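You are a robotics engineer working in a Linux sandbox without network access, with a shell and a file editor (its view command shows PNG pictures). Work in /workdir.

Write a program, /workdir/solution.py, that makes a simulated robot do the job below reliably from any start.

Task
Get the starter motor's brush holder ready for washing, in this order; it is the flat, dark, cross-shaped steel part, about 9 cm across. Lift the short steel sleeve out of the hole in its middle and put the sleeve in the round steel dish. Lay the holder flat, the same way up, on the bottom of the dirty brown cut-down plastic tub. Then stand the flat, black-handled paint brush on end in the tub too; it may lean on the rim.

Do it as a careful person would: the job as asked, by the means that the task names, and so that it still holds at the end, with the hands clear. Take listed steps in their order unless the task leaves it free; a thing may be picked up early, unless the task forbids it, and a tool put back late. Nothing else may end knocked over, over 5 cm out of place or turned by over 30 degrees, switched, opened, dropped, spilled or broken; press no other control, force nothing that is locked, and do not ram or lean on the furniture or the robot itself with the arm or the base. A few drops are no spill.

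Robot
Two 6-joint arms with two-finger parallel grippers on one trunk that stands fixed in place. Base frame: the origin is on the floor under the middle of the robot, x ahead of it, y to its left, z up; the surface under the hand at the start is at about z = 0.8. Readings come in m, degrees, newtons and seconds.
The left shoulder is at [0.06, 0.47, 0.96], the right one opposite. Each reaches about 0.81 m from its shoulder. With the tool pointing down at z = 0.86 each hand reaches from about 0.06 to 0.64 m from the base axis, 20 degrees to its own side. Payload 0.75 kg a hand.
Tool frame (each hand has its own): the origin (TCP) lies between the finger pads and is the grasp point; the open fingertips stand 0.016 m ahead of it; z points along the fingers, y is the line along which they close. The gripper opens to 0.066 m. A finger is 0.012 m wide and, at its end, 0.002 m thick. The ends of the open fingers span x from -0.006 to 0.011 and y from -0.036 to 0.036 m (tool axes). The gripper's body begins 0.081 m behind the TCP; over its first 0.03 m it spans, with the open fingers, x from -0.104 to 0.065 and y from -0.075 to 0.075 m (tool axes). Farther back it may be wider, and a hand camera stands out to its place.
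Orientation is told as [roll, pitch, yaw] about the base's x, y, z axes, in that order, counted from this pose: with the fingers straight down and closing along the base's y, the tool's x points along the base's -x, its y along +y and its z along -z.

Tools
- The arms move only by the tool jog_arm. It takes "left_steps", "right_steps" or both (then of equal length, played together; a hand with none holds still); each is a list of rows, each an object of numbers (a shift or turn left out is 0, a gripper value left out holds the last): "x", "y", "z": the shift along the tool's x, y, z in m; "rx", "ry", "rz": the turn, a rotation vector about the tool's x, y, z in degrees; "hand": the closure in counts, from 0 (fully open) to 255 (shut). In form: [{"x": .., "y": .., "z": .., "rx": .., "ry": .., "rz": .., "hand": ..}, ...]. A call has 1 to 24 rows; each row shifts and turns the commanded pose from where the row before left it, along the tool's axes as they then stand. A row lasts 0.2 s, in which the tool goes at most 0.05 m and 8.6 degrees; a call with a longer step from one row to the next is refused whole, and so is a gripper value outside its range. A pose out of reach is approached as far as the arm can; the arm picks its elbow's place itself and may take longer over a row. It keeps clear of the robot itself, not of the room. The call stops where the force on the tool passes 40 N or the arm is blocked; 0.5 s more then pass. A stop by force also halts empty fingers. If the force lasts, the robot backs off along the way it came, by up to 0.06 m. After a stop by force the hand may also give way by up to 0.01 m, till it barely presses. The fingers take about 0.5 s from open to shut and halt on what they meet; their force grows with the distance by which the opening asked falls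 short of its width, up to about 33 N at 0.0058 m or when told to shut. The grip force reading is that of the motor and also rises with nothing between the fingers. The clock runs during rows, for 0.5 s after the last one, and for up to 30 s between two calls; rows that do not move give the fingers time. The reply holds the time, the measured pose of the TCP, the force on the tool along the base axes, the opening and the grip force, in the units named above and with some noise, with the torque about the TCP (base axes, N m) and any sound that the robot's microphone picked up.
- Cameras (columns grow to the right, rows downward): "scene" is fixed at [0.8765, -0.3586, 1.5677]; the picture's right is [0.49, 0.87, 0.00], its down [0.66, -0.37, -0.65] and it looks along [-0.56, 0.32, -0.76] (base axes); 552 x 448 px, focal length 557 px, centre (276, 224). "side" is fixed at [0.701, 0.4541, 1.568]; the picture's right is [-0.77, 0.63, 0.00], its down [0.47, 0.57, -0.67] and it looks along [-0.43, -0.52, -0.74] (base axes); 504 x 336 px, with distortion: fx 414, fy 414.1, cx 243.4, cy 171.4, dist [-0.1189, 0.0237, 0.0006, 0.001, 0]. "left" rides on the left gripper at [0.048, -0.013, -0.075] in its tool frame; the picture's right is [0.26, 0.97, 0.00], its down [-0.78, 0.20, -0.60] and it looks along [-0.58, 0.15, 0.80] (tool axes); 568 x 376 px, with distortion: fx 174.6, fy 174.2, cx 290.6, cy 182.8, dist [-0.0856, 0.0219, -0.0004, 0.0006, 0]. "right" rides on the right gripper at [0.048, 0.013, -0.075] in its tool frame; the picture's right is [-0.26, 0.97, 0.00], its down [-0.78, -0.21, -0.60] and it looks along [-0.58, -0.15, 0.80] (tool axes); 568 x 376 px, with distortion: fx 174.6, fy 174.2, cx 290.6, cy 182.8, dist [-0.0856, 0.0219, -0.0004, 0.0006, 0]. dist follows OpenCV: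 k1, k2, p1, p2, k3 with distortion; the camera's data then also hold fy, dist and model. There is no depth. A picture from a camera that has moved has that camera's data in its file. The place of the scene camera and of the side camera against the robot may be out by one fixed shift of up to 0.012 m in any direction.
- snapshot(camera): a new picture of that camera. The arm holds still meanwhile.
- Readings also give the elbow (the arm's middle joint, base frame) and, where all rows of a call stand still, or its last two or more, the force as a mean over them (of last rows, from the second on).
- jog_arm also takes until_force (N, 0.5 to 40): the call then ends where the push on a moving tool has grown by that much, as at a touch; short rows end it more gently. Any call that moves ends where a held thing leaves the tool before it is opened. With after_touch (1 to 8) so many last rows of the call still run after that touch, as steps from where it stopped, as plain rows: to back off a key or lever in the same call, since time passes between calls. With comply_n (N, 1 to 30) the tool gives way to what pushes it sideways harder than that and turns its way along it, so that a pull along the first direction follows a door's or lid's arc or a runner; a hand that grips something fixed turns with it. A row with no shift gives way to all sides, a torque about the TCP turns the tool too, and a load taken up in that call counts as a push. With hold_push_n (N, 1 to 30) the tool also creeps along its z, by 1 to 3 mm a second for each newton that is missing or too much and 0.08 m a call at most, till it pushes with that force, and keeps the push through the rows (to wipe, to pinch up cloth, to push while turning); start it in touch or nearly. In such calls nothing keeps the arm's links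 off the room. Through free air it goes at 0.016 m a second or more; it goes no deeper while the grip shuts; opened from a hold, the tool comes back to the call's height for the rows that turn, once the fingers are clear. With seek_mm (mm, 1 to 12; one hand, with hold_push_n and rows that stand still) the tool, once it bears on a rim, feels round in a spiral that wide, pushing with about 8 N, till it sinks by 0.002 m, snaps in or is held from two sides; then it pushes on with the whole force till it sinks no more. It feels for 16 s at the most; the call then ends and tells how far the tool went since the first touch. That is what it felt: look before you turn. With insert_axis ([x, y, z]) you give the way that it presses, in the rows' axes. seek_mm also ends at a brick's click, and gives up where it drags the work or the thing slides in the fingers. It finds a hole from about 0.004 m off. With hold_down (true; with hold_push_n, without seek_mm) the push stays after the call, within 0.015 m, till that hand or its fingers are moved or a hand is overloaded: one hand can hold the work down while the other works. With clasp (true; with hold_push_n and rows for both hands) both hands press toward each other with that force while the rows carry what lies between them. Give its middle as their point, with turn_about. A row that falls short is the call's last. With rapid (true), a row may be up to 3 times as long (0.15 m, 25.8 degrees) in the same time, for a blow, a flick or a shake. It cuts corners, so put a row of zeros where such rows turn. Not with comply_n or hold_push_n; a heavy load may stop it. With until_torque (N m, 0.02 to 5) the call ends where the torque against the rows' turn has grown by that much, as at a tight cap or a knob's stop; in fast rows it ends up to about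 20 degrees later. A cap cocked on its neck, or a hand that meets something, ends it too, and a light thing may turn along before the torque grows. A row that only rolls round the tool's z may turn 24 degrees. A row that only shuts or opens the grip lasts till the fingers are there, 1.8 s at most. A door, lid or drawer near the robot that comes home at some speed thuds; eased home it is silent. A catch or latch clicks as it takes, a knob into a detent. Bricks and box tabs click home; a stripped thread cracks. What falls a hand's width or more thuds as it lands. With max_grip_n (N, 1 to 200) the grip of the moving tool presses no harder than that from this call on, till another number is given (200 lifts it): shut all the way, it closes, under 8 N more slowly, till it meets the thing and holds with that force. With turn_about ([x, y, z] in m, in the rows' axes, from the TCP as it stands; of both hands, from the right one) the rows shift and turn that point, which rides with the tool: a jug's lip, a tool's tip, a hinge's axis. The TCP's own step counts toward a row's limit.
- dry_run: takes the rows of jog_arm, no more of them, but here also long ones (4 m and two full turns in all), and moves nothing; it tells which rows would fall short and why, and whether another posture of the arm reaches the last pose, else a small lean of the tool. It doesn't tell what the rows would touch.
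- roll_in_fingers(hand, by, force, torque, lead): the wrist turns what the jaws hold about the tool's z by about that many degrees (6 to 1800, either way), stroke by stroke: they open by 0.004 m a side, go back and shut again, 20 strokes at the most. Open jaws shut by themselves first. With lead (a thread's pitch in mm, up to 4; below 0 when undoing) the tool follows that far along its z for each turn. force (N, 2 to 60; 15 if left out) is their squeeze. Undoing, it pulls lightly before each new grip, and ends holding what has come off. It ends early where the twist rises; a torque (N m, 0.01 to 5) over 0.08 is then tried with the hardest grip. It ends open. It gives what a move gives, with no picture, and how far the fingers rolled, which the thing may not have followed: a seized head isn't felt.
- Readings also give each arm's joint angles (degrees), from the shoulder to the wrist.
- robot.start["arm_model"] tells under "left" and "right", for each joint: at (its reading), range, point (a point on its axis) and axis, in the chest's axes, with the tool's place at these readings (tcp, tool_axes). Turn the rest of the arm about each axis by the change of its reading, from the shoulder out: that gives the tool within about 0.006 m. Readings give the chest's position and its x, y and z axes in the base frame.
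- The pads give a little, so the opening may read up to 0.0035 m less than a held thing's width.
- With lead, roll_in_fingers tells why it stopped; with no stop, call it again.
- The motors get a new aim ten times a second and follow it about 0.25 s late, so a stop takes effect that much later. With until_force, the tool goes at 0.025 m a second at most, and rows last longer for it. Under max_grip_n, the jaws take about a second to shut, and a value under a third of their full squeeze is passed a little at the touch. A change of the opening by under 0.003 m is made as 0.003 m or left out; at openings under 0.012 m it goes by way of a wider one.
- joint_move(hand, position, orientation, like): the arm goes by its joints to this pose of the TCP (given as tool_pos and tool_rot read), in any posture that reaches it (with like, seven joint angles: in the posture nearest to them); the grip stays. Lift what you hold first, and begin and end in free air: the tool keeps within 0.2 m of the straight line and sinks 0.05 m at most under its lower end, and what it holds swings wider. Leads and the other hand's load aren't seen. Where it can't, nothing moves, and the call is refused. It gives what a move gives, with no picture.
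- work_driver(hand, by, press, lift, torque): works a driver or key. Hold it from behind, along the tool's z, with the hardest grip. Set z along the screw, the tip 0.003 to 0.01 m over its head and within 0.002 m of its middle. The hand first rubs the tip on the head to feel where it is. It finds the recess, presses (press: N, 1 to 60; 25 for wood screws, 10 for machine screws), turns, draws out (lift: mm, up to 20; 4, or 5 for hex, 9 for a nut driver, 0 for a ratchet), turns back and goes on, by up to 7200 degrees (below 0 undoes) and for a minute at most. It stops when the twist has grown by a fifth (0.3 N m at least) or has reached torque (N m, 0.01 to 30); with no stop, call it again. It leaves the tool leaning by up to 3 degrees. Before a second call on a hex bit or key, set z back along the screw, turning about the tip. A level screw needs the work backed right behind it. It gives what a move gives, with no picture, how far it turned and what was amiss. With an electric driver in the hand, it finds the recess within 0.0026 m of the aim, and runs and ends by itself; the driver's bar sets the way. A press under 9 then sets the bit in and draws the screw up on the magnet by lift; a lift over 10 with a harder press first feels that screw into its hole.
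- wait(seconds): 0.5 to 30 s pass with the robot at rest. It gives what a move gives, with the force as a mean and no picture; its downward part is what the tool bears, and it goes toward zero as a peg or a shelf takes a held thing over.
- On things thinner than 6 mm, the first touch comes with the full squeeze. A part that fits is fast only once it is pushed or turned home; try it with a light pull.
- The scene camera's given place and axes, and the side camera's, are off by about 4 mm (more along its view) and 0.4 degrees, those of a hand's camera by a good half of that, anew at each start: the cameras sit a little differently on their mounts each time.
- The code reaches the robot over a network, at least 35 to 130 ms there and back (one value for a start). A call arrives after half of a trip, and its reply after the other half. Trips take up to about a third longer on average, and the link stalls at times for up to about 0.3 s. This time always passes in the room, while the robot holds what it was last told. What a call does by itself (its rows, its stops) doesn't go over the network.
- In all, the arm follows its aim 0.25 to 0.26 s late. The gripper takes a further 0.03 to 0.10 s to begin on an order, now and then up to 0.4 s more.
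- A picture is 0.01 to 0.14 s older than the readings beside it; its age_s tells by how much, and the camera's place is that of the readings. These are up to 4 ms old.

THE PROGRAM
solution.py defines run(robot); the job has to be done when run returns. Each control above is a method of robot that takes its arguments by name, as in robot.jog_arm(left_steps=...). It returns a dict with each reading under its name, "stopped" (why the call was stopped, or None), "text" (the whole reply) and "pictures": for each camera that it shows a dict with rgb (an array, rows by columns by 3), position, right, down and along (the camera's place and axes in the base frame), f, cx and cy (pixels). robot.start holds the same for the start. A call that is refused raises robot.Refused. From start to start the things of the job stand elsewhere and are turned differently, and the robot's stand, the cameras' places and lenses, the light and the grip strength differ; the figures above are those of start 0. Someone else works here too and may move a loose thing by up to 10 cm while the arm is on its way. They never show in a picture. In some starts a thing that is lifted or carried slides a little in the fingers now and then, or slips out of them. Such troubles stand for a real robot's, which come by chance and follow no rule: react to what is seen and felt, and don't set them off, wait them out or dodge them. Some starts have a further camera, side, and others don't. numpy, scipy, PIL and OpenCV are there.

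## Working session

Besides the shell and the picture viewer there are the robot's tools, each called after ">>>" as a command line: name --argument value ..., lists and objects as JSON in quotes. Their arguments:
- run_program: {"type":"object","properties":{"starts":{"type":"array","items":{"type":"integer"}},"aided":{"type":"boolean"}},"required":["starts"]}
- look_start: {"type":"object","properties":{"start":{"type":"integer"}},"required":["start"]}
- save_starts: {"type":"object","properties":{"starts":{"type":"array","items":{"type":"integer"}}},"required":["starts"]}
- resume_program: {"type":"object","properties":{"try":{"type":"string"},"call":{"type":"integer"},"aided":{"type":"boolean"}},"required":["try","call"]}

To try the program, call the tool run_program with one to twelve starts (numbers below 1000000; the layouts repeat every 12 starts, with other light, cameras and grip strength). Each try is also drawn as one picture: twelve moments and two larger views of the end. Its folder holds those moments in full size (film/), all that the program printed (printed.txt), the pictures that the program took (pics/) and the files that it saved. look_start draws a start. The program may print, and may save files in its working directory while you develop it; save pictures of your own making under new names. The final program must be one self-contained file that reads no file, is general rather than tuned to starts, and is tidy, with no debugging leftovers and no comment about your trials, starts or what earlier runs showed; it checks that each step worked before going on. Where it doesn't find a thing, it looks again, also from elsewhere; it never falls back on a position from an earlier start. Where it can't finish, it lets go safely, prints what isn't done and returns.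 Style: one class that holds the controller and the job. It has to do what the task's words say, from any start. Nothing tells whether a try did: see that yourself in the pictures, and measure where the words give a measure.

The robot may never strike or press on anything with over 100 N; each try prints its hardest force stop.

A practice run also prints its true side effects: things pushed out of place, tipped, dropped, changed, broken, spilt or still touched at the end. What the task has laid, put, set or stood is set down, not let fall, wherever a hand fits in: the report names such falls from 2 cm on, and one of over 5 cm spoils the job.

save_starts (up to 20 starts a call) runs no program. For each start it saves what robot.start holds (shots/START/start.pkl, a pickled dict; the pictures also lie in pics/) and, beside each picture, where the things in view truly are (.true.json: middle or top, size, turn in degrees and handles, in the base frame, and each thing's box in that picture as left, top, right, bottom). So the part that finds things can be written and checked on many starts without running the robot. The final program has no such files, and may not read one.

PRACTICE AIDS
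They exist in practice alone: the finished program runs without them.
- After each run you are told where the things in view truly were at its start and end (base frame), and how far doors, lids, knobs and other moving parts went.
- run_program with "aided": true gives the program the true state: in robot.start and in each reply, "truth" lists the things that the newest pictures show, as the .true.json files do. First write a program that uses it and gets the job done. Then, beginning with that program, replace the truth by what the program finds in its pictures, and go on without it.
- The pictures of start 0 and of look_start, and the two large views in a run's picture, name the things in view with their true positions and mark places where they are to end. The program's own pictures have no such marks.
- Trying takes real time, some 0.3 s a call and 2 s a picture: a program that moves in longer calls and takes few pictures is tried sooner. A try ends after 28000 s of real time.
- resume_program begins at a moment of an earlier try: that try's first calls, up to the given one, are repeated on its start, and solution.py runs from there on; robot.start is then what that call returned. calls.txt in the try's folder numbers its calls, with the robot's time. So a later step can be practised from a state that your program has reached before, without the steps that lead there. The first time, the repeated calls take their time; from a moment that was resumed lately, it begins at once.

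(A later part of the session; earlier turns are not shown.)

```bash
cd /workdir && ls && wc -l src/* dev/* && cat dev/build.sh && cat src/00_head.py src/10_init.py
```

```text
dev
pics
runs
shots
solution.py
src
start0
   154 src/00_head.py
    12 src/10_init.py
   160 src/20_arm.py
   205 src/30_vision.py
   114 src/40_plan.py
   113 src/50_find.py
   265 src/60_job.py
    10 dev/an1.py
    15 dev/an2.py
    41 dev/base.py
     3 dev/build.sh
    24 dev/clear.py
    25 dev/clear2.py
  1023 dev/core.py
    15 dev/crop.py
    75 dev/dbg.py
    20 dev/e1.py
    42 dev/e2.py
    25 dev/e3.py
    61 dev/e4.py
    65 dev/e5.py
    25 dev/e6.py
    19 dev/e7.py
     9 dev/e8.py
    31 dev/e9.py
     3 dev/fb.sh
    23 dev/fing.py
    26 dev/fitb.py
    40 dev/fitb2.py
    39 dev/fitf.py
    49 dev/fith.py
    29 dev/kin.py
     3 dev/lg.sh
    10 dev/lst.py
    18 dev/mnt.py
    14 dev/mont.py
    43 dev/rv.py
    19 dev/scal.py
     3 dev/sm.sh
    20 dev/t_cal.py
    23 dev/t_lag.py
    21 dev/t_pitch.py
    16 dev/t_plan.py
    20 dev/t_scene.py
    17 dev/t_stand.py
    18 dev/t_survey.py
    18 dev/t_track.py
    18 dev/ts1.py
    23 dev/ts2.py
    29 dev/vis.py
     6 dev/zm.py
  3099 total
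#!/bin/bash
# build.sh [dev [experiment file]]
cd /workdir; cat src/*.py > dev/core.py; if [ -n "$1" ]; then cat dev/core.py dev/dbg.py $2 > solution.py; else cp dev/core.py solution.py; fi
"""Get a starter motor's brush holder ready for washing.

The sleeve goes from the holder into the steel dish, the holder into the tub, and the paint
brush is stood in the tub after it. Things are found by matching their edges: roughly in the
fixed cameras, then exactly in the camera of the hand that is about to touch them, which
cancels the error of that arm's readings. Poses are 4 x 4 matrices in the base frame, lengths
are in metres and angles in degrees. A hand's pose is that of the point between its finger tips.
"""
from collections import namedtuple
from itertools import chain
from types import SimpleNamespace

import cv2
import numpy as np
from scipy import ndimage
from scipy.spatial import distance
from scipy.spatial.transform import Rotation

TABLE = 0.8
BENCH = (0.20, 0.72, -0.52, 0.46)       # x and y range in which things are looked for
SIDE = {"left": -1, "right": 1}
JOINTS = [0, 1, 3, 4, 5, 6]             # the readings that belong to real joints
TIPS = np.array([0.0035, 0.0, 0.016])   # the finger tips in the tool frame
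OPEN = 0.066
STRETCH = 0.599                         # the farthest that a wrist is taken from its shoulder
BEARABLE = 1.6                          # the most strain that a plan may have
DETOUR = 4.0                            # the strain that is worth setting a thing down to take it anew
HOPELESS = 14.0                         # the strain from which nothing is tried
SURE, LIKELY = 1.35, 1.1                # the quality of a fit that finds a thing, and that follows it
LEANING = 20                            # from this slope on, a thing does not lie flat
STEEPEST = 35                           # the most that the brush may lean
ATTEMPTS = 8
# How far friction and weight leave each joint from its aim, when its angle grows and when it shrinks,
# and how much that changes for each metre that the wrist is held out.
LAG = np.array([[-0.2, -1.15, -0.45, -0.1, -0.1, -0.3], [0.0, -0.4, 0.3, 0.3, 0.4, 0.1]])
SAG = np.array([[0, 1.45, 0, 0, 0, 0], [0, 4.6, 0, 0, 0, 0]])

SLEEVE = SimpleNamespace(radius=0.015, wall=0.0026, height=0.018)
HOLDER = SimpleNamespace(inner=0.0152, outer=0.0368, half=0.0086, wall=0.0016, height=0.0128)
TUB = SimpleNamespace(radius=0.0555, height=0.074, floor=0.004, floor_radius=0.051)
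DISH = SimpleNamespace(radius=0.0745, height=0.042, floor=0.0138, floor_radius=0.0626)
CUPS = {"tub": TUB, "dish": DISH}
BRUSH = SimpleNamespace(length=0.197, width=0.042, thickness=0.013, handle=0.014)
FOOT_LIMIT = np.sqrt(TUB.floor_radius ** 2 - BRUSH.width ** 2 / 4)    # how far out the brush fits on the tub's floor
RIM_LIMIT = 0.0495                      # and how far out at its rim
YAWS = {"sleeve": [0], "holder": range(-45, 45, 5), "tub": [0], "dish": [0], "brush": range(0, 360, 3)}


def shift(x=0.0, y=0.0, z=0.0):
    pose = np.eye(4)
    pose[:3, 3] = x, y, z
    return pose


def turn(axes, *angles):
    """Turns about the named axes, each about the axis as the turns before left it."""
    pose = np.eye(4)
    pose[:3, :3] = Rotation.from_euler(axes.upper(), np.squeeze(angles), degrees=True).as_matrix()
    return pose


def nudge(step):
    """The pose for a shift and a rotation vector."""
    pose = shift(*step[:3])
    pose[:3, :3] = Rotation.from_rotvec(step[3:], degrees=True).as_matrix()
    return pose


def between(first, second):
    """The shift and rotation vector from one pose to another, in the first one's axes."""
    change = np.linalg.inv(first) @ second
    return np.r_[change[:3, 3], Rotation.from_matrix(change[:3, :3]).as_rotvec(degrees=True)]


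def apply(pose, points):
    return np.asarray(points) @ pose[:3, :3].T + pose[:3, 3]


def bearing(vector):
    return np.degrees(np.arctan2(vector[1], vector[0]))


def wrap(angle):
    return (angle + 180) % 360 - 180


def slope(pose):
    """How far a pose's z axis is from upright."""
    return np.degrees(np.arccos(np.clip(pose[2, 2], -1, 1)))


def level(pose, height=0.0):
    """The pose made upright, at a height over the table."""
    return shift(*pose[:2, 3], TABLE + height) @ turn("z", bearing(pose[:2, 0]))


def apart(first, second):
    """The level distance between two poses."""
    return np.hypot(*(first[:2, 3] - second[:2, 3]))


def pointing(tilt, roll=0):
    """A hand that points down, with its fingers swung toward +x by tilt and rolled about themselves."""
    return turn("yz", 180 - tilt, roll)


def standing(out, height, lean, face=0):
    """The brush with its foot in the tub, so far out along x and up from the floor, leaning toward +x."""
    return shift(out, 0, TUB.floor + height) @ turn("yzy", lean, face, 90) @ shift(-BRUSH.length / 2, 0, -BRUSH.thickness / 2)


def grid(xs, ys, zs):
    return np.stack(np.meshgrid(xs, ys, zs), -1).reshape(-1, 3)


def line(start, end, count, width=0.0):
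    """Samples of an edge, as rows of point, direction and width (above 0 for a bright strip)."""
    start, end = np.array(start, float), np.array(end, float)
    along = (end - start) / np.linalg.norm(end - start)
    return np.array([np.r_[point, along, width] for point in np.linspace(start, end, count)])


def ring(radius, height, count, width=0.0):
    angles = np.linspace(0, 2 * np.pi, count, endpoint=False)
    return np.array([[radius * np.cos(a), radius * np.sin(a), height, -np.sin(a), np.cos(a), 0, width]
                     for a in angles])


def placed(pose, edges):
    return np.c_[apply(pose, edges[:, :3]), edges[:, 3:6] @ pose[:3, :3].T, edges[:, 6]]


# Points that enclose each thing.
OUTLINES = {
    "sleeve": grid((-0.015, 0.015), (-0.015, 0.015), (0, SLEEVE.height)),
    "holder": grid((-0.037, 0, 0.037), (-0.037, 0, 0.037), 0),
    "brush": grid(np.linspace(-0.0985, 0.0985, 12), (-0.021, 0.021), 0.0065),
    "tub": ring(TUB.radius, TUB.height, 16)[:, :3],
    "dish": ring(DISH.radius, DISH.height, 16)[:, :3],
}


# A step puts the thing name into the cup goal: by one of its grasps, along one of its ways, which place follows.
# It is checked from an outlook (height of the point looked at, elevation, distance) by find and is_right.
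Step = namedtuple("Step", "name goal grasps ways place outlook find is_right")


class Setback(Exception):
    """An attempt at a step went wrong, and another may be made."""


class WashJob:
    """Controls both arms and does the job."""


    def __init__(self, robot):
        self.robot = robot
        self.reading = robot.start
        self.shapes = self.make_shapes()
        self.arms = {name: self.make_arm(name) for name in SIDE}
        self.cameras = list(robot.start["pictures"])
        self.places = {}        # the pose in which each thing was last seen
        self.lost = {"dish", "tub", "holder", "brush"}      # the things that have to be looked for
        self.bench = []         # points at which things were seen to lie on the bench
        self.load = None        # what a hand holds, and how
        self.inside = {}        # the pose of each thing that was seen in a cup, seen from that cup
```

```bash
cd /workdir && cat src/20_arm.py src/60_job.py
```

```text
    # ---------------------------------------------------------------- arms

    def call(self, control, **arguments):
        try:
            return control(**arguments)
        except self.robot.Refused as refusal:
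            raise Setback(f"a call was refused: {refusal}") from refusal

    def make_arm(self, name):
        start = self.robot.start
        model = start["arm_model"][name]
        shoulder, elbow, wrist = (np.array(model["point"][i]) for i in (1, 3, 5))
        upper = np.linalg.norm(elbow - shoulder)
        arm = SimpleNamespace(
            name=name, side=SIDE[name], shoulder=shoulder + start["chest position"], upper=upper,
            crank=np.degrees(np.arccos((elbow - shoulder)[2] / upper)) - model["at"][1],
            fore=np.linalg.norm(wrist - elbow),
            to_tips=TIPS + [0, 0, np.linalg.norm(model["tcp"] - wrist)],
            limits=np.array(model["range"])[JOINTS], lag=LAG.copy(), way=np.zeros(6), parked=False)
        arm.aim = self.joints(arm)
        arm.given_mount = np.linalg.inv(self.hand(arm)) @ self.camera_pose(start["pictures"][name])
        arm.mount = arm.given_mount.copy()
        arm.points = self.hand_points(arm)
        return arm

    def hand(self, arm):
        """The hand's pose as it is read."""
        roll, pitch, yaw = self.reading[f"{arm.name}_tool_rot"]
        return shift(*self.reading[f"{arm.name}_tool_pos"]) @ turn("zyx", yaw, pitch, roll) \
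            @ turn("y", 180) @ shift(*TIPS)

    def joints(self, arm):
        return np.array(self.reading[f"{arm.name}_joint angles"], float)[JOINTS]

    def width(self, arm):
        return self.reading[f"{arm.name}_width"]

    @staticmethod
    def forward(arm, q):
        waist = shift(*arm.shoulder) @ turn("z", arm.side * q[0])
        elbow = waist @ turn("y", q[1] + arm.crank) @ shift(z=arm.upper) @ turn("y", q[2] - arm.crank)
        return elbow @ shift(z=arm.fore) @ turn("zyz", arm.side * q[3], q[4], arm.side * q[5]) \
            @ shift(*arm.to_tips)

    @staticmethod
    def inverse(arm, pose):
        """The joint angles for a hand pose, elbow up; beyond its reach the arm is stretched."""
        wrist = apply(pose, -arm.to_tips) - arm.shoulder
        cosine = (wrist @ wrist - arm.upper ** 2 - arm.fore ** 2) / (2 * arm.upper * arm.fore)
        bend = np.arccos(np.clip(cosine, -1, 1))
        upper = np.arctan2(np.hypot(*wrist[:2]), wrist[2]) \
            - np.arctan2(arm.fore * np.sin(bend), arm.upper + arm.fore * np.cos(bend))
        upper, bend = np.degrees([upper, bend])
        rest = turn("zy", bearing(wrist), upper + bend).T @ pose
        return np.array([arm.side * bearing(wrist), upper - arm.crank, bend + arm.crank,
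                         arm.side * bearing(rest[:2, 2]), slope(rest),
                         arm.side * bearing([-rest[2, 0], rest[2, 1]])])

    @staticmethod
    def stretch(arm, pose):
        return np.linalg.norm(apply(pose, -arm.to_tips) - arm.shoulder)

    def within_reach(self, arm, pose):
        """The pose, leaned about the finger tips as far as the arm needs to get there."""
        for _ in range(50):
            if self.stretch(arm, pose) <= STRETCH:
                break
            axis = np.cross(arm.to_tips, apply(np.linalg.inv(pose), arm.shoulder))
            pose = pose @ nudge(np.r_[0, 0, 0, -0.5 * axis / np.linalg.norm(axis)])
        return pose

    def drive(self, arm, path, opening=None, touching=False, **options):
        """Lead the joints along a path, each aimed ahead by what its friction holds it back."""
        before = self.joints(arm)
        path = np.unwrap(np.vstack([before, path]), period=360, axis=0)
        path = np.clip(path, arm.limits[:, 0] + 1, arm.limits[:, 1] - 1)
        way, aims = np.zeros(6), []
        for index in range(1, len(path)):
            ahead = path[min(index + 1, len(path) - 1)] - path[index - 1]
            way = np.where(np.abs(ahead) > 0.06, np.sign(ahead), way)
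            wrist = apply(self.forward(arm, path[index]), -arm.to_tips) - arm.shoulder
            lags = arm.lag + SAG * np.hypot(*wrist[:2])
            lag = lags.mean(0) + way * (lags[0] - lags[1]) / 2
            aims += [path[index] - lag] if aims else [before - lag, path[index] - lag]
        self.send(arm, aims + aims[-1:], opening, **options)
        if not touching:
            after = self.joints(arm)
            moved = ((after - before) * way > 0.15) & (np.abs(after - path[-1]) < 2)
            arm.lag += 0.5 * (after - arm.aim - lags) * (moved & (way == [[1], [-1]]))
            arm.lag = np.clip(arm.lag, LAG - 0.8, LAG + 0.8)

    def send(self, arm, aims, opening=None, **options):
        """Turn joint aims into rows of jog_arm and play them."""
        rows, last = [], self.forward(arm, arm.aim) @ shift(*-TIPS)
        for aim in aims:
            goal = self.forward(arm, aim) @ shift(*-TIPS)
            step = between(last, goal)
            count = int(max(np.linalg.norm(step[:3]) / 0.048, np.linalg.norm(step[3:]) / 8.4)) + 1
            for left in range(count, 0, -1):
                step = between(last, goal) / left
                rows.append(dict(zip(("x", "y", "z", "rx", "ry", "rz"), map(float, step))))
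                last = last @ nudge(step)
        if opening is not None:
            rows[0]["hand"] = float(np.clip(255 * (1 - opening / OPEN), 0, 255))
        arm.aim, arm.parked = np.array(aims[-1]), False
        for first in range(0, len(rows), 24):
            self.reading = self.call(self.robot.jog_arm, **{f"{arm.name}_steps": rows[first:first + 24]}, **options)
            if self.reading["stopped"]:
                arm.aim = self.joints(arm)
                raise Setback(f"the {arm.name} arm was stopped: {self.reading['stopped']}")

    def fingers(self, arm, opening, **options):
        """Stop pressing on whatever the hand touches, then move the fingers."""
        self.drive(arm, [self.joints(arm)], touching=True)
        self.send(arm, [arm.aim] * 7, opening, **options)

    def straight(self, arm, goal, pace=0.02, **options):
        """Move the hand along a straight line, by pace in each row."""
        start = self.forward(arm, self.joints(arm))
        step = between(start, self.within_reach(arm, goal))
        count = int(max(np.linalg.norm(step[:3]) / pace, np.linalg.norm(step[3:]) / 5)) + 1
        path = [self.inverse(arm, start @ nudge(step * k / count)) for k in range(1, count + 1)]
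        self.drive(arm, path, **options)

    def swing(self, arm, goal, pace=0.03, **options):
        """Move the hand with all joints turning evenly, raised wherever it would pass too low."""
        start, end = self.joints(arm), self.inverse(arm, self.within_reach(arm, goal))
        poses = [self.forward(arm, q) for q in np.linspace(start, end, 7)]
        steps = np.array([between(a, b) for a, b in zip(poses, poses[1:])])
        count = int(6 * max(np.linalg.norm(steps[:, :3], axis=1).max() / pace,
                            np.linalg.norm(steps[:, 3:], axis=1).max() / 7.5)) + 1
        path = np.linspace(start, end, count + 1)
        for q in path[:-1]:
            for _ in range(40):
                if self.headroom(arm, self.forward(arm, q)) >= 0:
                    break
                q[1] -= 0.4
        self.drive(arm, path, **options)

    def rise(self, arm):
        """Lift the hand straight up till it is free to swing."""
        for _ in range(3):
            hand = self.hand(arm)
            lack = -self.headroom(arm, hand)
            if lack > 0.003:
                self.straight(arm, shift(z=lack + 0.004) @ hand, pace=0.01, touching=True)

    def park(self, arm):
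        """Take a hand out of the way of the other one and of the fixed cameras."""
        if not arm.parked:
            self.swing(arm, shift(0.28, -0.40 * arm.side, 1.03) @ turn("z", 15 * arm.side) @ pointing(0), pace=0.04)
            arm.parked = True

    def bring(self, arm, goal, **options):
        """Swing one hand to a pose, with the other one out of its way."""
        for other in self.arms.values():
            if other is not arm:
                self.park(other)
        self.swing(arm, goal, **options)

    # ---------------------------------------------------------------- handling

    def pick(self, step, prospects):
        """Close in on a thing, looking again at each stage, then grip it and lift it."""
        name, mark = step.name, self.mark(step.name)
        cost, arm, side, grasp = self.best_grasp(self.resting(mark), prospects)
        if cost > HOPELESS:
            raise Setback(f"neither hand can get at the {name}")
        self.places[mark] = self.resting(mark) @ turn("z", side)
        self.bring(arm, self.places[mark] @ grasp.stages[0], opening=grasp.opening)
        self.track(arm, mark)
        for stage, pace in zip(grasp.stages[1:], (0.012, 0.006)):
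            self.straight(arm, self.places[mark] @ stage, pace)
            self.track(arm, mark)
        place = self.places[mark]
        self.straight(arm, place @ grasp.pose, 0.003, touching=True)
        self.fingers(arm, 0, max_grip_n=15)
        self.places[name] = place
        if abs(self.width(arm) - grasp.width) > 0.003:
            self.lost.add(name)
            self.fingers(arm, min(self.width(arm) + 0.008, grasp.opening))
            raise Setback(f"the fingers missed the {name}")
        self.load = SimpleNamespace(name=name, arm=arm, grasp=grasp, pose=np.linalg.inv(grasp.pose))
        self.carry(place @ shift(z=0.03), 0.004, touching=True)
        self.rise(arm)

    def mark(self, name):
        """What is looked at to find a thing: until it is taken out, the sleeve goes with the holder."""
        return "holder" if name == "sleeve" and name not in self.places else name

    def check_load(self):
        load = self.load
        if self.width(load.arm) < load.grasp.width - 0.004:
            self.load = None
            self.places[load.name] = level(self.hand(load.arm) @ load.pose)
            self.lost.add(load.name)
            raise Setback(f"the {load.name} slipped out of the fingers")

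    def carry(self, pose, pace=None, **options):
        """Take the held thing to a pose: by a swing, or straight at a given pace."""
        arm, goal = self.load.arm, pose @ np.linalg.inv(self.load.pose)
        if pace:
            self.straight(arm, goal, pace, **options)
        else:
            self.bring(arm, goal)
        self.check_load()

    def release(self, opening):
        load, self.load = self.load, None
        self.places[load.name] = self.hand(load.arm) @ load.pose
        self.lost.add(load.name)
        self.fingers(load.arm, opening)

    def set_aside(self, prospects=()):
        """Set the held thing down on a free part of the bench, where it can be taken in a better grasp."""
        arm, grasp, name = self.load.arm, self.load.grasp, self.load.name
        options = []
        for crowding, spot in self.free_spots(name):
            poses = [spot @ shift(z=z) @ grasp.pose for z in (0, 0.06)]
            travel = np.abs(self.inverse(arm, poses[1]) - self.joints(arm)).max()
            options.append((crowding + self.strain(arm, poses) + (travel / 100) ** 2 + 3 * apart(spot, self.places[name]), spot))
        options.sort(key=lambda option: option[0])
        wanted = [prospect for prospect in prospects if prospect[2] < 1]
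        if wanted:
            options = [(cost + self.best_grasp(spot, wanted)[0], spot) for cost, spot in options[:80]]
        spot = min(options, key=lambda option: option[0])[1]
        self.carry(spot @ shift(z=0.06))
        self.carry(spot @ shift(z=-0.004), 0.004, touching=True)
        self.release(grasp.opening)
        self.lost.discard(name)
        self.rise(arm)

    # ---------------------------------------------------------------- the sleeve

    @staticmethod
    def sleeve_grasps():
        """Across the sleeve, with the fingers in two of the holder's open channels."""
        return [SimpleNamespace(pose=shift(z=0.008) @ pointing(tilt, roll), sides=range(0, 360, 90),
                                stages=[shift(z=z) @ pointing(tilt, roll) for z in (0.09, 0.04, 0.024)],
                                opening=0.046, width=0.0297, bother=((tilt - 20) / 25) ** 2 + roll / 600)
                for tilt in (10, 20, 28, 36) for roll in (0, 180)]

    @staticmethod
    def sleeve_ways(grasp):
        return [(0, [turn("z", yaw) @ shift(z=z) for z in (0.07, 0.028, DISH.floor - 0.002)]) for yaw in range(0, 360, 20)]

    def place_sleeve(self, way):
        arm, grasp = self.load.arm, self.load.grasp
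        self.carry(self.places["dish"] @ way[0])
        self.track(arm, "dish")
        self.carry(self.places["dish"] @ way[1], 0.01)
        self.track(arm, "dish")
        dish = self.places["dish"]
        self.carry(dish @ way[2], 0.004, touching=True)
        self.release(grasp.opening)
        self.straight(arm, dish @ way[0] @ shift(z=0.01) @ grasp.pose, 0.01)

    # ---------------------------------------------------------------- the holder

    @staticmethod
    def holder_grasps():
        """Across the channel that lies ahead of the hand, with the finger tips down on the plate."""
        return [SimpleNamespace(pose=shift(0.028, 0, 0.002) @ pointing(tilt, roll), sides=range(0, 360, 90),
                                stages=[shift(0.028 - back * (roll > 0), 0, z) @ pointing(tilt, roll)
                                        for back, z in ((0.04, 0.095), (0.03, 0.05), (0.005, 0.024))],
                                opening=0.034, width=0.0166, bother=((tilt - 27) / 20) ** 2, tilt=tilt, roll=roll)
                for tilt in (20, 26, 30) for roll in (0, 180)]

    @staticmethod
    def holder_ways(grasp):
        """Down through the tub's mouth with the fingers in its middle; the camera has to be on top."""
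        if not grasp.roll or grasp.tilt < 25:
            return []
        stages = ((-0.03, 0.1), (-0.006, 0.08), (0, 0.035), (0.007, 0.014), (0.01, -0.002))
        return [(0, [turn("z", yaw) @ shift(x, 0, TUB.floor + z) for x, z in stages]) for yaw in range(-90, 91, 5)]

    def place_holder(self, way):
        arm, grasp = self.load.arm, self.load.grasp
        self.carry(self.places["tub"] @ way[0])
        self.track(arm, "tub")
        self.carry(self.places["tub"] @ way[1], 0.008)
        self.track(arm, "tub")
        tub = self.places["tub"]
        for pose, pace in zip(way[2:], (0.008, 0.005, 0.003)):
            self.carry(tub @ pose, pace, touching=pace < 0.008)
        self.release(0.024)
        self.straight(arm, tub @ way[-1] @ shift(z=0.03) @ grasp.pose, 0.005, touching=True)
        self.straight(arm, tub @ way[1] @ shift(z=0.02) @ grasp.pose, 0.01)
        self.straight(arm, tub @ way[0] @ shift(z=0.01) @ grasp.pose, 0.01)

    @staticmethod
    def lies_flat(pose):
        return abs(pose[2, 3] - TUB.floor) < 0.012 and slope(pose) < 10

    # ---------------------------------------------------------------- the brush

    @staticmethod
    def brush_grasps():
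        """Across the handle, close to the head."""
        return [SimpleNamespace(pose=shift(-0.04, 0, 0.006) @ pointing(tilt, roll), sides=[0],
                                stages=[shift(-0.04 + (ahead if roll else -ahead), 0, z) @ pointing(tilt, roll)
                                        for ahead, z in ((0.03, 0.13), (0.02, 0.06), (0, 0.026))],
                                opening=0.04, width=0.0132, bother=((tilt - 34) / 25) ** 2, tilt=tilt, roll=roll)
                for tilt in (-15, 8, 17, 26, 35) for roll in (0, 180)]

    def gap(self, azimuth):
        """The room for the brush's foot between the holder and the tub's wall, in this direction."""
        corners = np.vstack([apply(turn("z", -azimuth) @ self.inside["holder"] @ turn("z", side),
                                   grid(HOLDER.outer, (-HOLDER.half, HOLDER.half), 0)) for side in range(0, 360, 90)])
        return FOOT_LIMIT - corners[np.abs(corners[:, 1]) < BRUSH.width / 2 + 0.008, 0].max()

    def brush_ways(self, grasp):
        """Bristles down along the wall into the gap beside the holder, which then keeps the foot from
        sliding, and back against the rim. The camera has to be on the bristles' side to see the tub."""
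        if not grasp.roll or grasp.tilt < 15:
            return []
        dip = grasp.tilt - 43
        poses = [standing(*stage) for stage in ((0.022, 0.1, dip), (0.022, 0.03, dip), (0.047, 0.024, -5),
                                                (0.046, 0.002, -5), (0.032, 0.004, 14), (0.032, -0.003, 14))]

        def outside(out, aside, height, tilt):
            return [shift(out, aside, height) @ turn("z", 180) @ pointing(tilt) @ np.linalg.inv(grasp.pose)]

        return [((max(0.022 - self.gap(azimuth), 0) / 0.006) ** 2,
                 [turn("z", azimuth) @ pose for pose in outside(0.07, aside, 0.23, 42) + poses + outside(0.155, 0, 0.19, 60)])
                for azimuth in range(0, 360, 10) if self.gap(azimuth) > 0.01 for aside in (-0.085, 0.085)]

    def place_brush(self, way):
        arm, grasp = self.load.arm, self.load.grasp
        self.carry(self.places["tub"] @ way[0])
        self.track(arm, "tub")
        self.carry(self.places["tub"] @ way[1], 0.012)
        self.carry(self.places["tub"] @ way[2], 0.008)
        self.track(arm, "tub")
        tub = self.places["tub"]
        for pose in way[3:-1]:
            self.carry(tub @ pose, 0.003, touching=True)
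        self.release(grasp.opening)
        self.straight(arm, self.hand(arm) @ shift(z=-0.06), 0.008)
        self.straight(arm, tub @ way[-1] @ grasp.pose, 0.01)

    @staticmethod
    def stands_up(pose):
        return -pose[2, 0] > np.cos(np.radians(STEEPEST))

    # ---------------------------------------------------------------- the job

    def is_placed(self, step, arm=None):
        """Look whether a thing is in its place: with the hand that put it there, then from other sides."""
        name, cup = step.name, CUPS[step.goal]
        height, elevation, span = step.outlook
        point = apply(level(self.places[step.goal]), (0, 0, height))
        for view in chain([self.look(arm.name)] if arm else [], self.glances(point, elevation, span, 3)):
            if self.sight(view, step.goal):
                place = self.places[step.goal]
                self.hide_wall(view, place, cup)
                if self.accept(name, step.find(view, name, place, cup), LIKELY):
                    self.inside[name] = np.linalg.inv(place) @ self.places[name]
                    if step.is_right(self.inside[name]):
                        return True
        return False

    def attempt(self, step):
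        """One try at a step, from whatever state the tries before it have left."""
        if self.load:
            self.check_load()
        for arm in self.arms.values():
            self.rise(arm)
        self.locate(step.goal)
        prospects = self.prospects(step)
        if not self.load:
            if step.name in self.lost and step.name in self.places and self.is_placed(step):
                return
            self.locate(self.mark(step.name))
            self.pick(step, prospects)
        arm, grasp = self.load.arm, self.load.grasp
        if not any(other is arm and np.allclose(choice.pose, grasp.pose) and onward < DETOUR for other, choice, onward in prospects):
            self.set_aside(prospects)
            raise Setback(f"the {step.name} has to be taken in another grasp")
        step.place(self.best_way(arm, step, grasp)[1])
        if not self.is_placed(step, arm):
            raise Setback(f"the {step.name} was not seen in its place")

    def achieve(self, action, *arguments):
        """Try something till it works, and tell if it did."""
        for _ in range(ATTEMPTS):
            try:
                action(*arguments)
                return True
            except Setback as setback:
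                print(f"Setback: {setback}.")
        return False

    def withdraw(self):
        """Set down what is still held, and take both hands clear."""
        for arm in self.arms.values():
            self.rise(arm)
        if self.load:
            self.set_aside()
        for arm in self.arms.values():
            self.park(arm)

    def work(self):
        start = self.robot.start["pictures"]
        for arm in self.arms.values():
            self.calibrate(arm, [start[arm.name]])
        views = [self.make_view(camera, start[camera]) for camera in self.cameras]
        for name in ("dish", "tub", "holder", "brush"):
            self.survey(views, name)
        steps = [Step("sleeve", "dish", self.sleeve_grasps, self.sleeve_ways, self.place_sleeve,
                      (0.02, 70, 0.2), self.find_lying, lambda pose: True),
                 Step("holder", "tub", self.holder_grasps, self.holder_ways, self.place_holder,
                      (0.04, 72, 0.17), self.find_lying, self.lies_flat),
                 Step("brush", "tub", self.brush_grasps, self.brush_ways, self.place_brush,
                      (0.1, 35, 0.26), self.find_standing, self.stands_up)]
        while steps and self.achieve(self.attempt, steps[0]):
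            steps.pop(0)
        self.achieve(self.withdraw)
        for step in steps:
            print(f"Not done: the {step.name} is not in its place in the {step.goal}.")


def run(robot):
    WashJob(robot).work()
```

```bash
cd /workdir && cat src/30_vision.py src/40_plan.py
```

```text
    # ---------------------------------------------------------------- vision

    @staticmethod
    def make_shapes():
        """The edges of each thing; its origin lies in the middle of what it stands on."""
        side, end, top = HOLDER.half - HOLDER.wall / 2, HOLDER.outer - HOLDER.wall / 2, HOLDER.height
        box = np.vstack([line((0.018, y, top), (end - 0.002, y, top), 8, HOLDER.wall) for y in (-side, side)]
                        + [line((end, 0.002 - side, top), (end, side - 0.002, top), 6, HOLDER.wall)])
        outline = [((-0.098, 0.0058), (-0.089, 0.007), 3), ((-0.084, 0.0073), (-0.028, 0.0058), 14),
                   ((-0.024, 0.0069), (0, 0.0185), 8), ((0.005, 0.0197), (0.012, 0.02), 3),
                   ((0.017, 0.021), (0.0515, 0.021), 10)]
        brush = [line((a[0], s * a[1], 0.011), (b[0], s * b[1], 0.011), count)
                 for a, b, count in outline for s in (-1, 1)]
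        brush += [line((x, -half, 0.011), (x, half, 0.011), count)
                  for x, half, count in ((-0.0998, 0.003, 3), (0.0151, 0.018, 10), (0.0535, 0.018, 6))]
        return {
            "holder": np.vstack([placed(turn("z", angle), box) for angle in (0, 90, 180, 270)]),
            "sleeve": ring(SLEEVE.radius - SLEEVE.wall / 2, SLEEVE.height, 36, SLEEVE.wall),
            "tub": ring(TUB.radius, TUB.height, 90, 0.0016),
            "dish": np.vstack([ring(DISH.radius, DISH.height, 70), ring(DISH.floor_radius, DISH.floor, 50)]),
            "brush": np.vstack(brush),
        }

    @staticmethod
    def finger_edges(opening):
        """The edges of both fingers that their own camera sees."""
        edges = []
        for s in (-1, 1):
            def inner(x, lean, back):
                return x + lean * back, s * (opening / 2 + 0.1033 * back), -back

            def outer(back):
                return 0.0048 + 0.205 * back, s * (opening / 2 + 0.0024 + 0.429 * back), -back

            edges += [line(inner(-0.005, -0.363, 0.003), inner(-0.005, -0.363, 0.06), 20),
                      line(inner(-0.003, 0, 0), inner(0.003, 0, 0), 5),
                      line(inner(0.005, 0.193, 0.008), inner(0.005, 0.193, 0.045), 12),
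                      line(outer(0.003), outer(0.036), 14),
                      line(inner(0.0052, -0.367, 0.026), inner(0.0052, -0.367, 0.057), 10),
                      line(inner(-0.0047, 0.195, 0.026), inner(-0.0047, 0.195, 0.047), 10)]
        return np.vstack(edges)

    @staticmethod
    def finger_corners(opening, s):
        """Sections of one finger from its tip to its root, four corners each."""
        sections = ((0, -0.005, 0.005, 0.0024), (0.05, -0.0235, 0.015, 0.024), (0.058, -0.026, 0.0235, 0.027),
                    (0.064, -0.028, 0.026, 0.028), (0.072, -0.029, 0.024, 0.028), (0.09, -0.023, 0.019, 0.028))
        return np.array([[(x, s * (opening / 2 + y), -back) for x in (rear, front) for y in (0.1033 * back, thick)]
                         for back, rear, front, thick in sections])

    @staticmethod
    def camera_pose(picture):
        pose = shift(*picture["position"])
        axes = np.array([picture[key] for key in ("right", "down", "along")], float).T
        pose[:3, :3] = Rotation.from_matrix(axes).as_matrix()
        return pose

    def make_view(self, camera, picture):
        """A picture with its camera's pose and lens, and a mask of what the fingers leave free."""
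        rgb = np.asarray(picture["rgb"], np.float32)
        view = SimpleNamespace(
            pose=self.camera_pose(picture), image=np.sqrt(rgb + 4), free=np.ones(rgb.shape[:2], np.uint8),
            focal=np.array([picture["f"], picture.get("fy", picture["f"])]),
            centre=np.array([picture["cx"], picture["cy"]]) - 0.5,
            lens=np.array(picture.get("dist", np.zeros(5)), float), hand=None)
        if camera in SIDE:
            arm = self.arms[camera]
            view.hand = view.pose @ np.linalg.inv(arm.given_mount)
            view.pose = view.hand @ arm.mount
            for s in (-1, 1):
                corners = self.finger_corners(self.width(arm), s)
                for near, far in zip(corners, corners[1:]):
                    self.hide(view, apply(view.hand, np.linspace(near, far, 6).reshape(-1, 3)))
            view.free[-len(rgb) // 4:] = 0
        view.free[[0, -1]] = view.free[:, [0, -1]] = 0
        view.free = cv2.erode(view.free, np.ones((5, 5), np.uint8))
        return view

    def hide(self, view, points):
        """Mask what lies behind the hull of these points."""
        pixels, ahead = self.project(view, points)
        if ahead.sum() > 2:
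            cv2.fillConvexPoly(view.free, cv2.convexHull(pixels[ahead].round().astype(np.int32)), 0)

    def look(self, camera):
        return self.make_view(camera, self.call(self.robot.snapshot, camera=camera)["pictures"][camera])

    @staticmethod
    def project(view, points):
        """The pixels of points, and which of the points lie within the lens's field."""
        local = (points - view.pose[:3, 3]) @ view.pose[:3, :3]
        ahead = local[..., 2] > np.hypot(local[..., 0], local[..., 1]) / 3
        x, y = (np.where(ahead, local[..., i] / np.maximum(local[..., 2], 1e-6), 3) for i in (0, 1))
        k1, k2, p1, p2, k3 = view.lens
        r = x * x + y * y
        gain = 1 + r * (k1 + r * (k2 + r * k3))
        bent = np.stack([x * gain + 2 * p1 * x * y + p2 * (r + 2 * x * x),
                         y * gain + 2 * p2 * x * y + p1 * (r + 2 * y * y)], -1)
        return bent * view.focal + view.centre, ahead

    @staticmethod
    def sample(image, pixels, method=cv2.INTER_LINEAR):
        pixels = pixels.astype(np.float32)
        return cv2.remap(image, pixels[..., 0], pixels[..., 1], method)

    def shown(self, view, points):
        pixels, ahead = self.project(view, points)
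        return ahead & (self.sample(view.free, pixels[None], cv2.INTER_NEAREST)[0] > 0)

    def grain(self, view, cells):
        """How the picture's edges run at each of a grid of points: the cosine and the sine of twice
        their direction, which fade where there is no clear edge, and whether the point is seen."""
        pixels, ahead = self.project(view, cells)
        free = cv2.erode(self.sample(view.free, pixels, cv2.INTER_NEAREST) * ahead, np.ones((3, 3), np.uint8))
        if not free[:, 1:].any():
            return np.zeros((3, *free.shape), np.float32)
        zoom = np.median(np.linalg.norm(np.diff(pixels, axis=1), axis=-1)[free[:, 1:] > 0])
        flat = self.sample(cv2.GaussianBlur(view.image, (0, 0), max(0.5, 0.5 * zoom)), pixels)
        gx, gy = cv2.Scharr(flat, -1, 1, 0), cv2.Scharr(flat, -1, 0, 1)
        xx, yy, xy = (cv2.GaussianBlur(part.sum(-1), (0, 0), 0.9) for part in (gx * gx, gy * gy, gx * gy))
        weight = free / (xx + yy + 3 * np.median((xx + yy)[free > 0]) + 1e-6)
        return np.stack([(yy - xx) * weight, -2 * xy * weight, free]).astype(np.float32)

    def search(self, view, edges, plane, area, yaws, cell, keep=3, cover=0.7):
        """The poses on a plane at which a shape's edges run most like those in the picture.
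        The score falls where less of the shape is seen than the share cover."""
        margin = int(np.hypot(edges[:, 0], edges[:, 1]).max() / cell) + 2
        xs, ys = (np.arange(low - margin * cell, high + margin * cell, cell) for low, high in (area[:2], area[2:]))
        grains = {z: self.grain(view, apply(plane, np.stack(np.broadcast_arrays(xs[None], ys[:, None], z), -1)))
                  for z in set(edges[:, 2])}
        rows, columns = len(ys) - 2 * margin, len(xs) - 2 * margin
        best, best_yaw = np.zeros((rows, columns), np.float32), np.zeros((rows, columns))
        for yaw in yaws:
            total, count = np.zeros((2, rows, columns), np.float32)
            for (x, y, _, dx, dy, _, _), z in zip(placed(turn("z", yaw), edges), edges[:, 2]):
                row, column = margin + int(round(y / cell)), margin + int(round(x / cell))
                part = grains[z][:, row:row + rows, column:column + columns]
                total += part[0] * np.float32(dx * dx - dy * dy) + part[1] * np.float32(2 * dx * dy)
                count += part[2]
            score = total / np.maximum(count, cover * len(edges))
            best_yaw[score > best] = yaw
            best = np.maximum(best, score)
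        peaks = np.argwhere((best == ndimage.maximum_filter(best, 9)) & (best > 0))
        peaks = sorted(map(tuple, peaks), key=lambda peak: -best[peak])[:keep]
        return [(float(best[r, c]), plane @ shift(xs[margin + c], ys[margin + r]) @ turn("z", best_yaw[r, c]))
                for r, c in peaks]

    def match(self, view, edges, span):
        """For each edge sample: where it should be seen, its normal there, how far along that
        normal the picture's strongest such edge lies within span pixels, and its strength."""
        pixels = self.project(view, edges[:, :3])[0]
        along = self.project(view, edges[:, :3] + 1e-4 * edges[:, 3:6])[0] - pixels
        along /= np.linalg.norm(along, axis=1, keepdims=True) + 1e-12
        normal = along[:, ::-1] * [1, -1]
        thickness = view.focal[0] * edges[:, 6] / np.linalg.norm(edges[:, :3] - view.pose[:3, 3], axis=1)
        gap = np.where(edges[:, 6] > 0, np.maximum(1.6, 0.6 * thickness + 0.9), 0.8)[:, None]
        offsets = np.arange(-span, span + 0.01, 0.25)

        def profile(extra):
            points = pixels[:, None] + normal[:, None] * (offsets + extra)[..., None]
            return sum(self.sample(view.image, points + k * along[:, None], cv2.INTER_CUBIC) for k in (-1.5, 0, 1.5)) / 3

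        low, middle, high = profile(-gap), profile(0 * gap), profile(gap)
        strip = (middle - (low + high) / 2 - 0.25 * np.abs(high - low)).mean(-1)
        step = np.sqrt(((high - low) ** 2).mean(-1))
        response = ndimage.gaussian_filter1d(np.where(edges[:, 6:] > 0, strip, step), 2, axis=1)
        index = (response * (1 - 0.4 * (offsets / span) ** 2)).argmax(1)
        return pixels, normal, offsets[index], response[np.arange(len(edges)), index]

    def refine(self, view, edges, pose, sigma, rest=None, cover=0.7):
        """Fit a shape's pose to a picture. sigma tells how far each of its six freedoms may
        plausibly lie from the pose rest. Gives the pose and the share of edges that were found."""
        rest = pose if rest is None else rest
        sigma = np.array(sigma, float)
        probes = np.diag([1e-4] * 3 + [0.05] * 3)
        for span in (4, 3, 2, 2, 1.5):
            seen = edges[self.shown(view, apply(pose, edges[:, :3]))]
            if len(seen) < 0.35 * cover * len(edges):
                return pose, 0.0
            pixels, normal, offset, strength = self.match(view, placed(pose, seen), span)
            slopes = np.array([((self.project(view, apply(pose @ nudge(probe), seen[:, :3]))[0] - pixels) * normal)
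                               .sum(1) / probe.sum() for probe in probes]).T * sigma
            trust = np.clip(strength / (np.median(strength) + 1e-6), 0.01, 1) * min(1, 40 / len(seen))
            away, step = between(rest, pose) / sigma, np.zeros(6)
            for scale in (span, span / 2, 0.6, 0.5, 0.5):
                weights = trust / (0.16 * (1 + ((offset - slopes @ step) / scale) ** 2))
                step = np.linalg.solve(slopes.T * weights @ slopes + np.eye(6), slopes.T * weights @ offset - away)
            pose = pose @ nudge(step * sigma)
        offset = self.match(view, placed(pose, seen), 4)[2]
        return pose, float((np.abs(offset) <= 1).sum() / max(len(seen), 0.85 * cover * len(edges)))

    def calibrate(self, arm, pictures):
        """Find where the hand's camera sits from how it sees its own open fingers."""
        edges = self.finger_edges(self.width(arm))
        views = [self.make_view(arm.name, picture) for picture in pictures]
        view = views[0]
        view.free[:] = 1
        view.image = np.mean([other.image for other in views], axis=0)
        starts = grid((-0.003, 0, 0.003), (-0.003, 0, 0.003), (-0.005, 0, 0.005))
        pose, share = max((self.refine(view, edges, view.hand @ shift(*start), [0.004] * 3 + [0.3] * 3, rest=view.hand)
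                           for start in starts), key=lambda fit: fit[1])
        if share > 0.6:
            arm.mount = np.linalg.inv(pose) @ view.pose
        return share


    # ---------------------------------------------------------------- planning

    def hand_points(self, arm):
        """Points on the half open fingers, on their rail and on the two camera housings."""
        fingers = [np.linspace(near, far, 5).reshape(-1, 3) for corners in (self.finger_corners(0.04, s) for s in (-1, 1))
                   for near, far in zip(corners, corners[1:])]
        plates = [grid(np.linspace(*xs, 6), np.linspace(*ys, count), -back) for xs, ys, count, back in (
            ((-0.0335, 0.0205), (-0.075, 0.075), 16, 0.092),
            ((0.0385, 0.0605), (0.002 * arm.side, 0.024 * arm.side), 3, 0.088),
            ((-0.1135, -0.0535), (-0.023, 0.023), 6, 0.124))]
        return np.vstack(fingers + plates)

    def cups(self):
        return [(self.places[name], cup) for name, cup in CUPS.items() if name in self.places]

    def resting(self, name):
        """A thing's pose, made level unless it leans."""
        place = self.places[name]
        return place if slope(place) > LEANING else level(place)

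    def headroom(self, arm, pose):
        """How far a hand and its load are over the least height at which they may travel."""
        points = arm.points
        if self.load and self.load.arm is arm:
            points = np.vstack([points, apply(self.load.pose, OUTLINES[self.load.name])])
        points = apply(pose, points)
        ground = np.full(len(points), 0.04)
        for place, cup in self.cups():
            beside = np.hypot(*(points - place[:3, 3])[:, :2].T) - cup.radius - 0.035
            if cup is TUB:
                beside = np.minimum(beside, place[0, 3] + cup.radius - points[:, 0])    # unknown things lie behind it
            ground = np.maximum(ground, cup.height + 0.024 - np.maximum(beside, 0))
        if "brush" in self.places and not self.load:
            tip = apply(self.places["brush"], (-BRUSH.length / 2, 0, 0))
            beside = np.hypot(*(points - tip)[:, :2].T) - 0.04
            ground = np.maximum(ground, tip[2] - TABLE + 0.024 - 3 * np.maximum(beside, 0))
        return (points[:, 2] - TABLE - ground).min()

    def clearance(self, arm, pose):
        """The least distance of a hand from the walls of the tub and the dish, and of its body from the table."""
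        points = apply(pose, arm.points) - [0, 0, TABLE]
        gaps = [points[arm.points[:, 2] < -0.08, 2].min()]
        for place, cup in self.cups():
            beside = np.hypot(*(points - place[:3, 3])[:, :2].T) - cup.radius
            gaps.append(np.hypot(beside, np.maximum(points[:, 2] - cup.height, 0)).min())
        return min(gaps)

    def strain(self, arm, poses, tight=False):
        """How hard a series of hand poses is: near 0 if easy, and over 1 if it asks too much of the
        arm's reach or joints or, unless it is meant to be tight, leaves too little room. Turning
        the joints far counts too, as that changes the error of their readings."""
        joints = np.array([self.inverse(arm, pose) for pose in poses])
        slack = np.minimum(joints - arm.limits[:, 0], arm.limits[:, 1] - joints)[:, [0, 1, 3, 4, 5]].min()
        room = 1 if tight else min(self.clearance(arm, pose) for pose in poses)
        parts = [(max(self.stretch(arm, pose) for pose in poses) - 0.53) / (STRETCH + 0.004 - 0.53),
                 (30 - slack) / 24, (30 - joints[:, 4].min()) / 22, (0.025 - room) / 0.02]
        return (np.maximum(parts, 0) ** 4).sum() + (np.ptp(joints, axis=0).max() / 120) ** 2

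    def best_way(self, arm, step, grasp):
        """The easiest way to put a thing in its place from this grasp, and its strain."""
        goal = level(self.places[step.goal])

        def cost(bother, way):
            poses = [goal @ pose @ grasp.pose for pose in way]
            twist = self.inverse(arm, poses[0])[5] - self.joints(arm)[5] if self.load else 0
            return bother + self.strain(arm, poses, tight=step.name == "holder") + (twist / 400) ** 2

        return min(((cost(bother, way), way) for bother, way in step.ways(grasp)),
                   key=lambda option: option[0], default=(np.inf, None))

    def prospects(self, step):
        """Each arm and grasp, with how much harder it makes the placing than the best of them."""
        options = [(arm, grasp, self.best_way(arm, step, grasp)[0]) for arm in self.arms.values() for grasp in step.grasps()]
        least = min(strain for _, _, strain in options)
        if least > HOPELESS:
            raise Setback(f"neither hand can get at the {step.goal}")
        return [(arm, grasp, strain - least) for arm, grasp, strain in options]

    def best_grasp(self, place, prospects):
        """The cost, arm, side of the thing and grasp that suit both pick and place, or else the pick."""
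        options = []
        for arm, grasp, onward in prospects:
            for side in grasp.sides:
                strain = self.strain(arm, [place @ turn("z", side) @ pose for pose in grasp.stages + [grasp.pose]])
                cost = strain + grasp.bother + min(onward, DETOUR) + DETOUR * (strain > BEARABLE)
                options.append((cost, arm, side, grasp))
        return min(options, key=lambda option: option[0])

    def free_spots(self, name):
        """Poses between the places where things were seen to lie, each with a cost for being crowded."""
        others = np.vstack([apply(place, OUTLINES[other]) for other, place in self.places.items() if other != name])
        points = {tuple(np.round((share * first + (1 - share) * second) / 0.03) * 0.03)
                  for first in self.bench for second in self.bench for share in (0.25, 0.5)}
        spots = [shift(*point, TABLE) @ turn("z", yaw) for point in sorted(points) for yaw in range(0, 360, 30)]
        rooms = [distance.cdist(apply(spot, OUTLINES[name])[:, :2], others[:, :2]).min() for spot in spots]
        return [((max(0.06 - room, 0) / 0.015) ** 2, spot) for room, spot in zip(rooms, spots) if room > 0.03]

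    def lookouts(self, point, elevation, span):
        """The free arms' poses from which their cameras have a point in plain view, easiest first,
        each with the bearing of the camera from the point."""
        options = []
        for arm in self.arms.values():
            if self.load and self.load.arm is arm:
                continue
            for azimuth in range(0, 360, 30):
                for roll in range(0, 360, 45):
                    pose = shift(*point) @ turn("zy", azimuth, -90 - elevation) @ shift(z=-span) \
                        @ turn("zx", roll, -18) @ np.linalg.inv(arm.mount)
                    strain = self.strain(arm, [pose])
                    if strain < 1 and self.headroom(arm, pose) > 0:
                        travel = np.abs(self.inverse(arm, pose) - self.joints(arm)).max()
                        options.append((strain + travel / 100 + arm.parked, arm, azimuth, pose))
        return [option[1:] for option in sorted(options, key=lambda option: option[0])]
```

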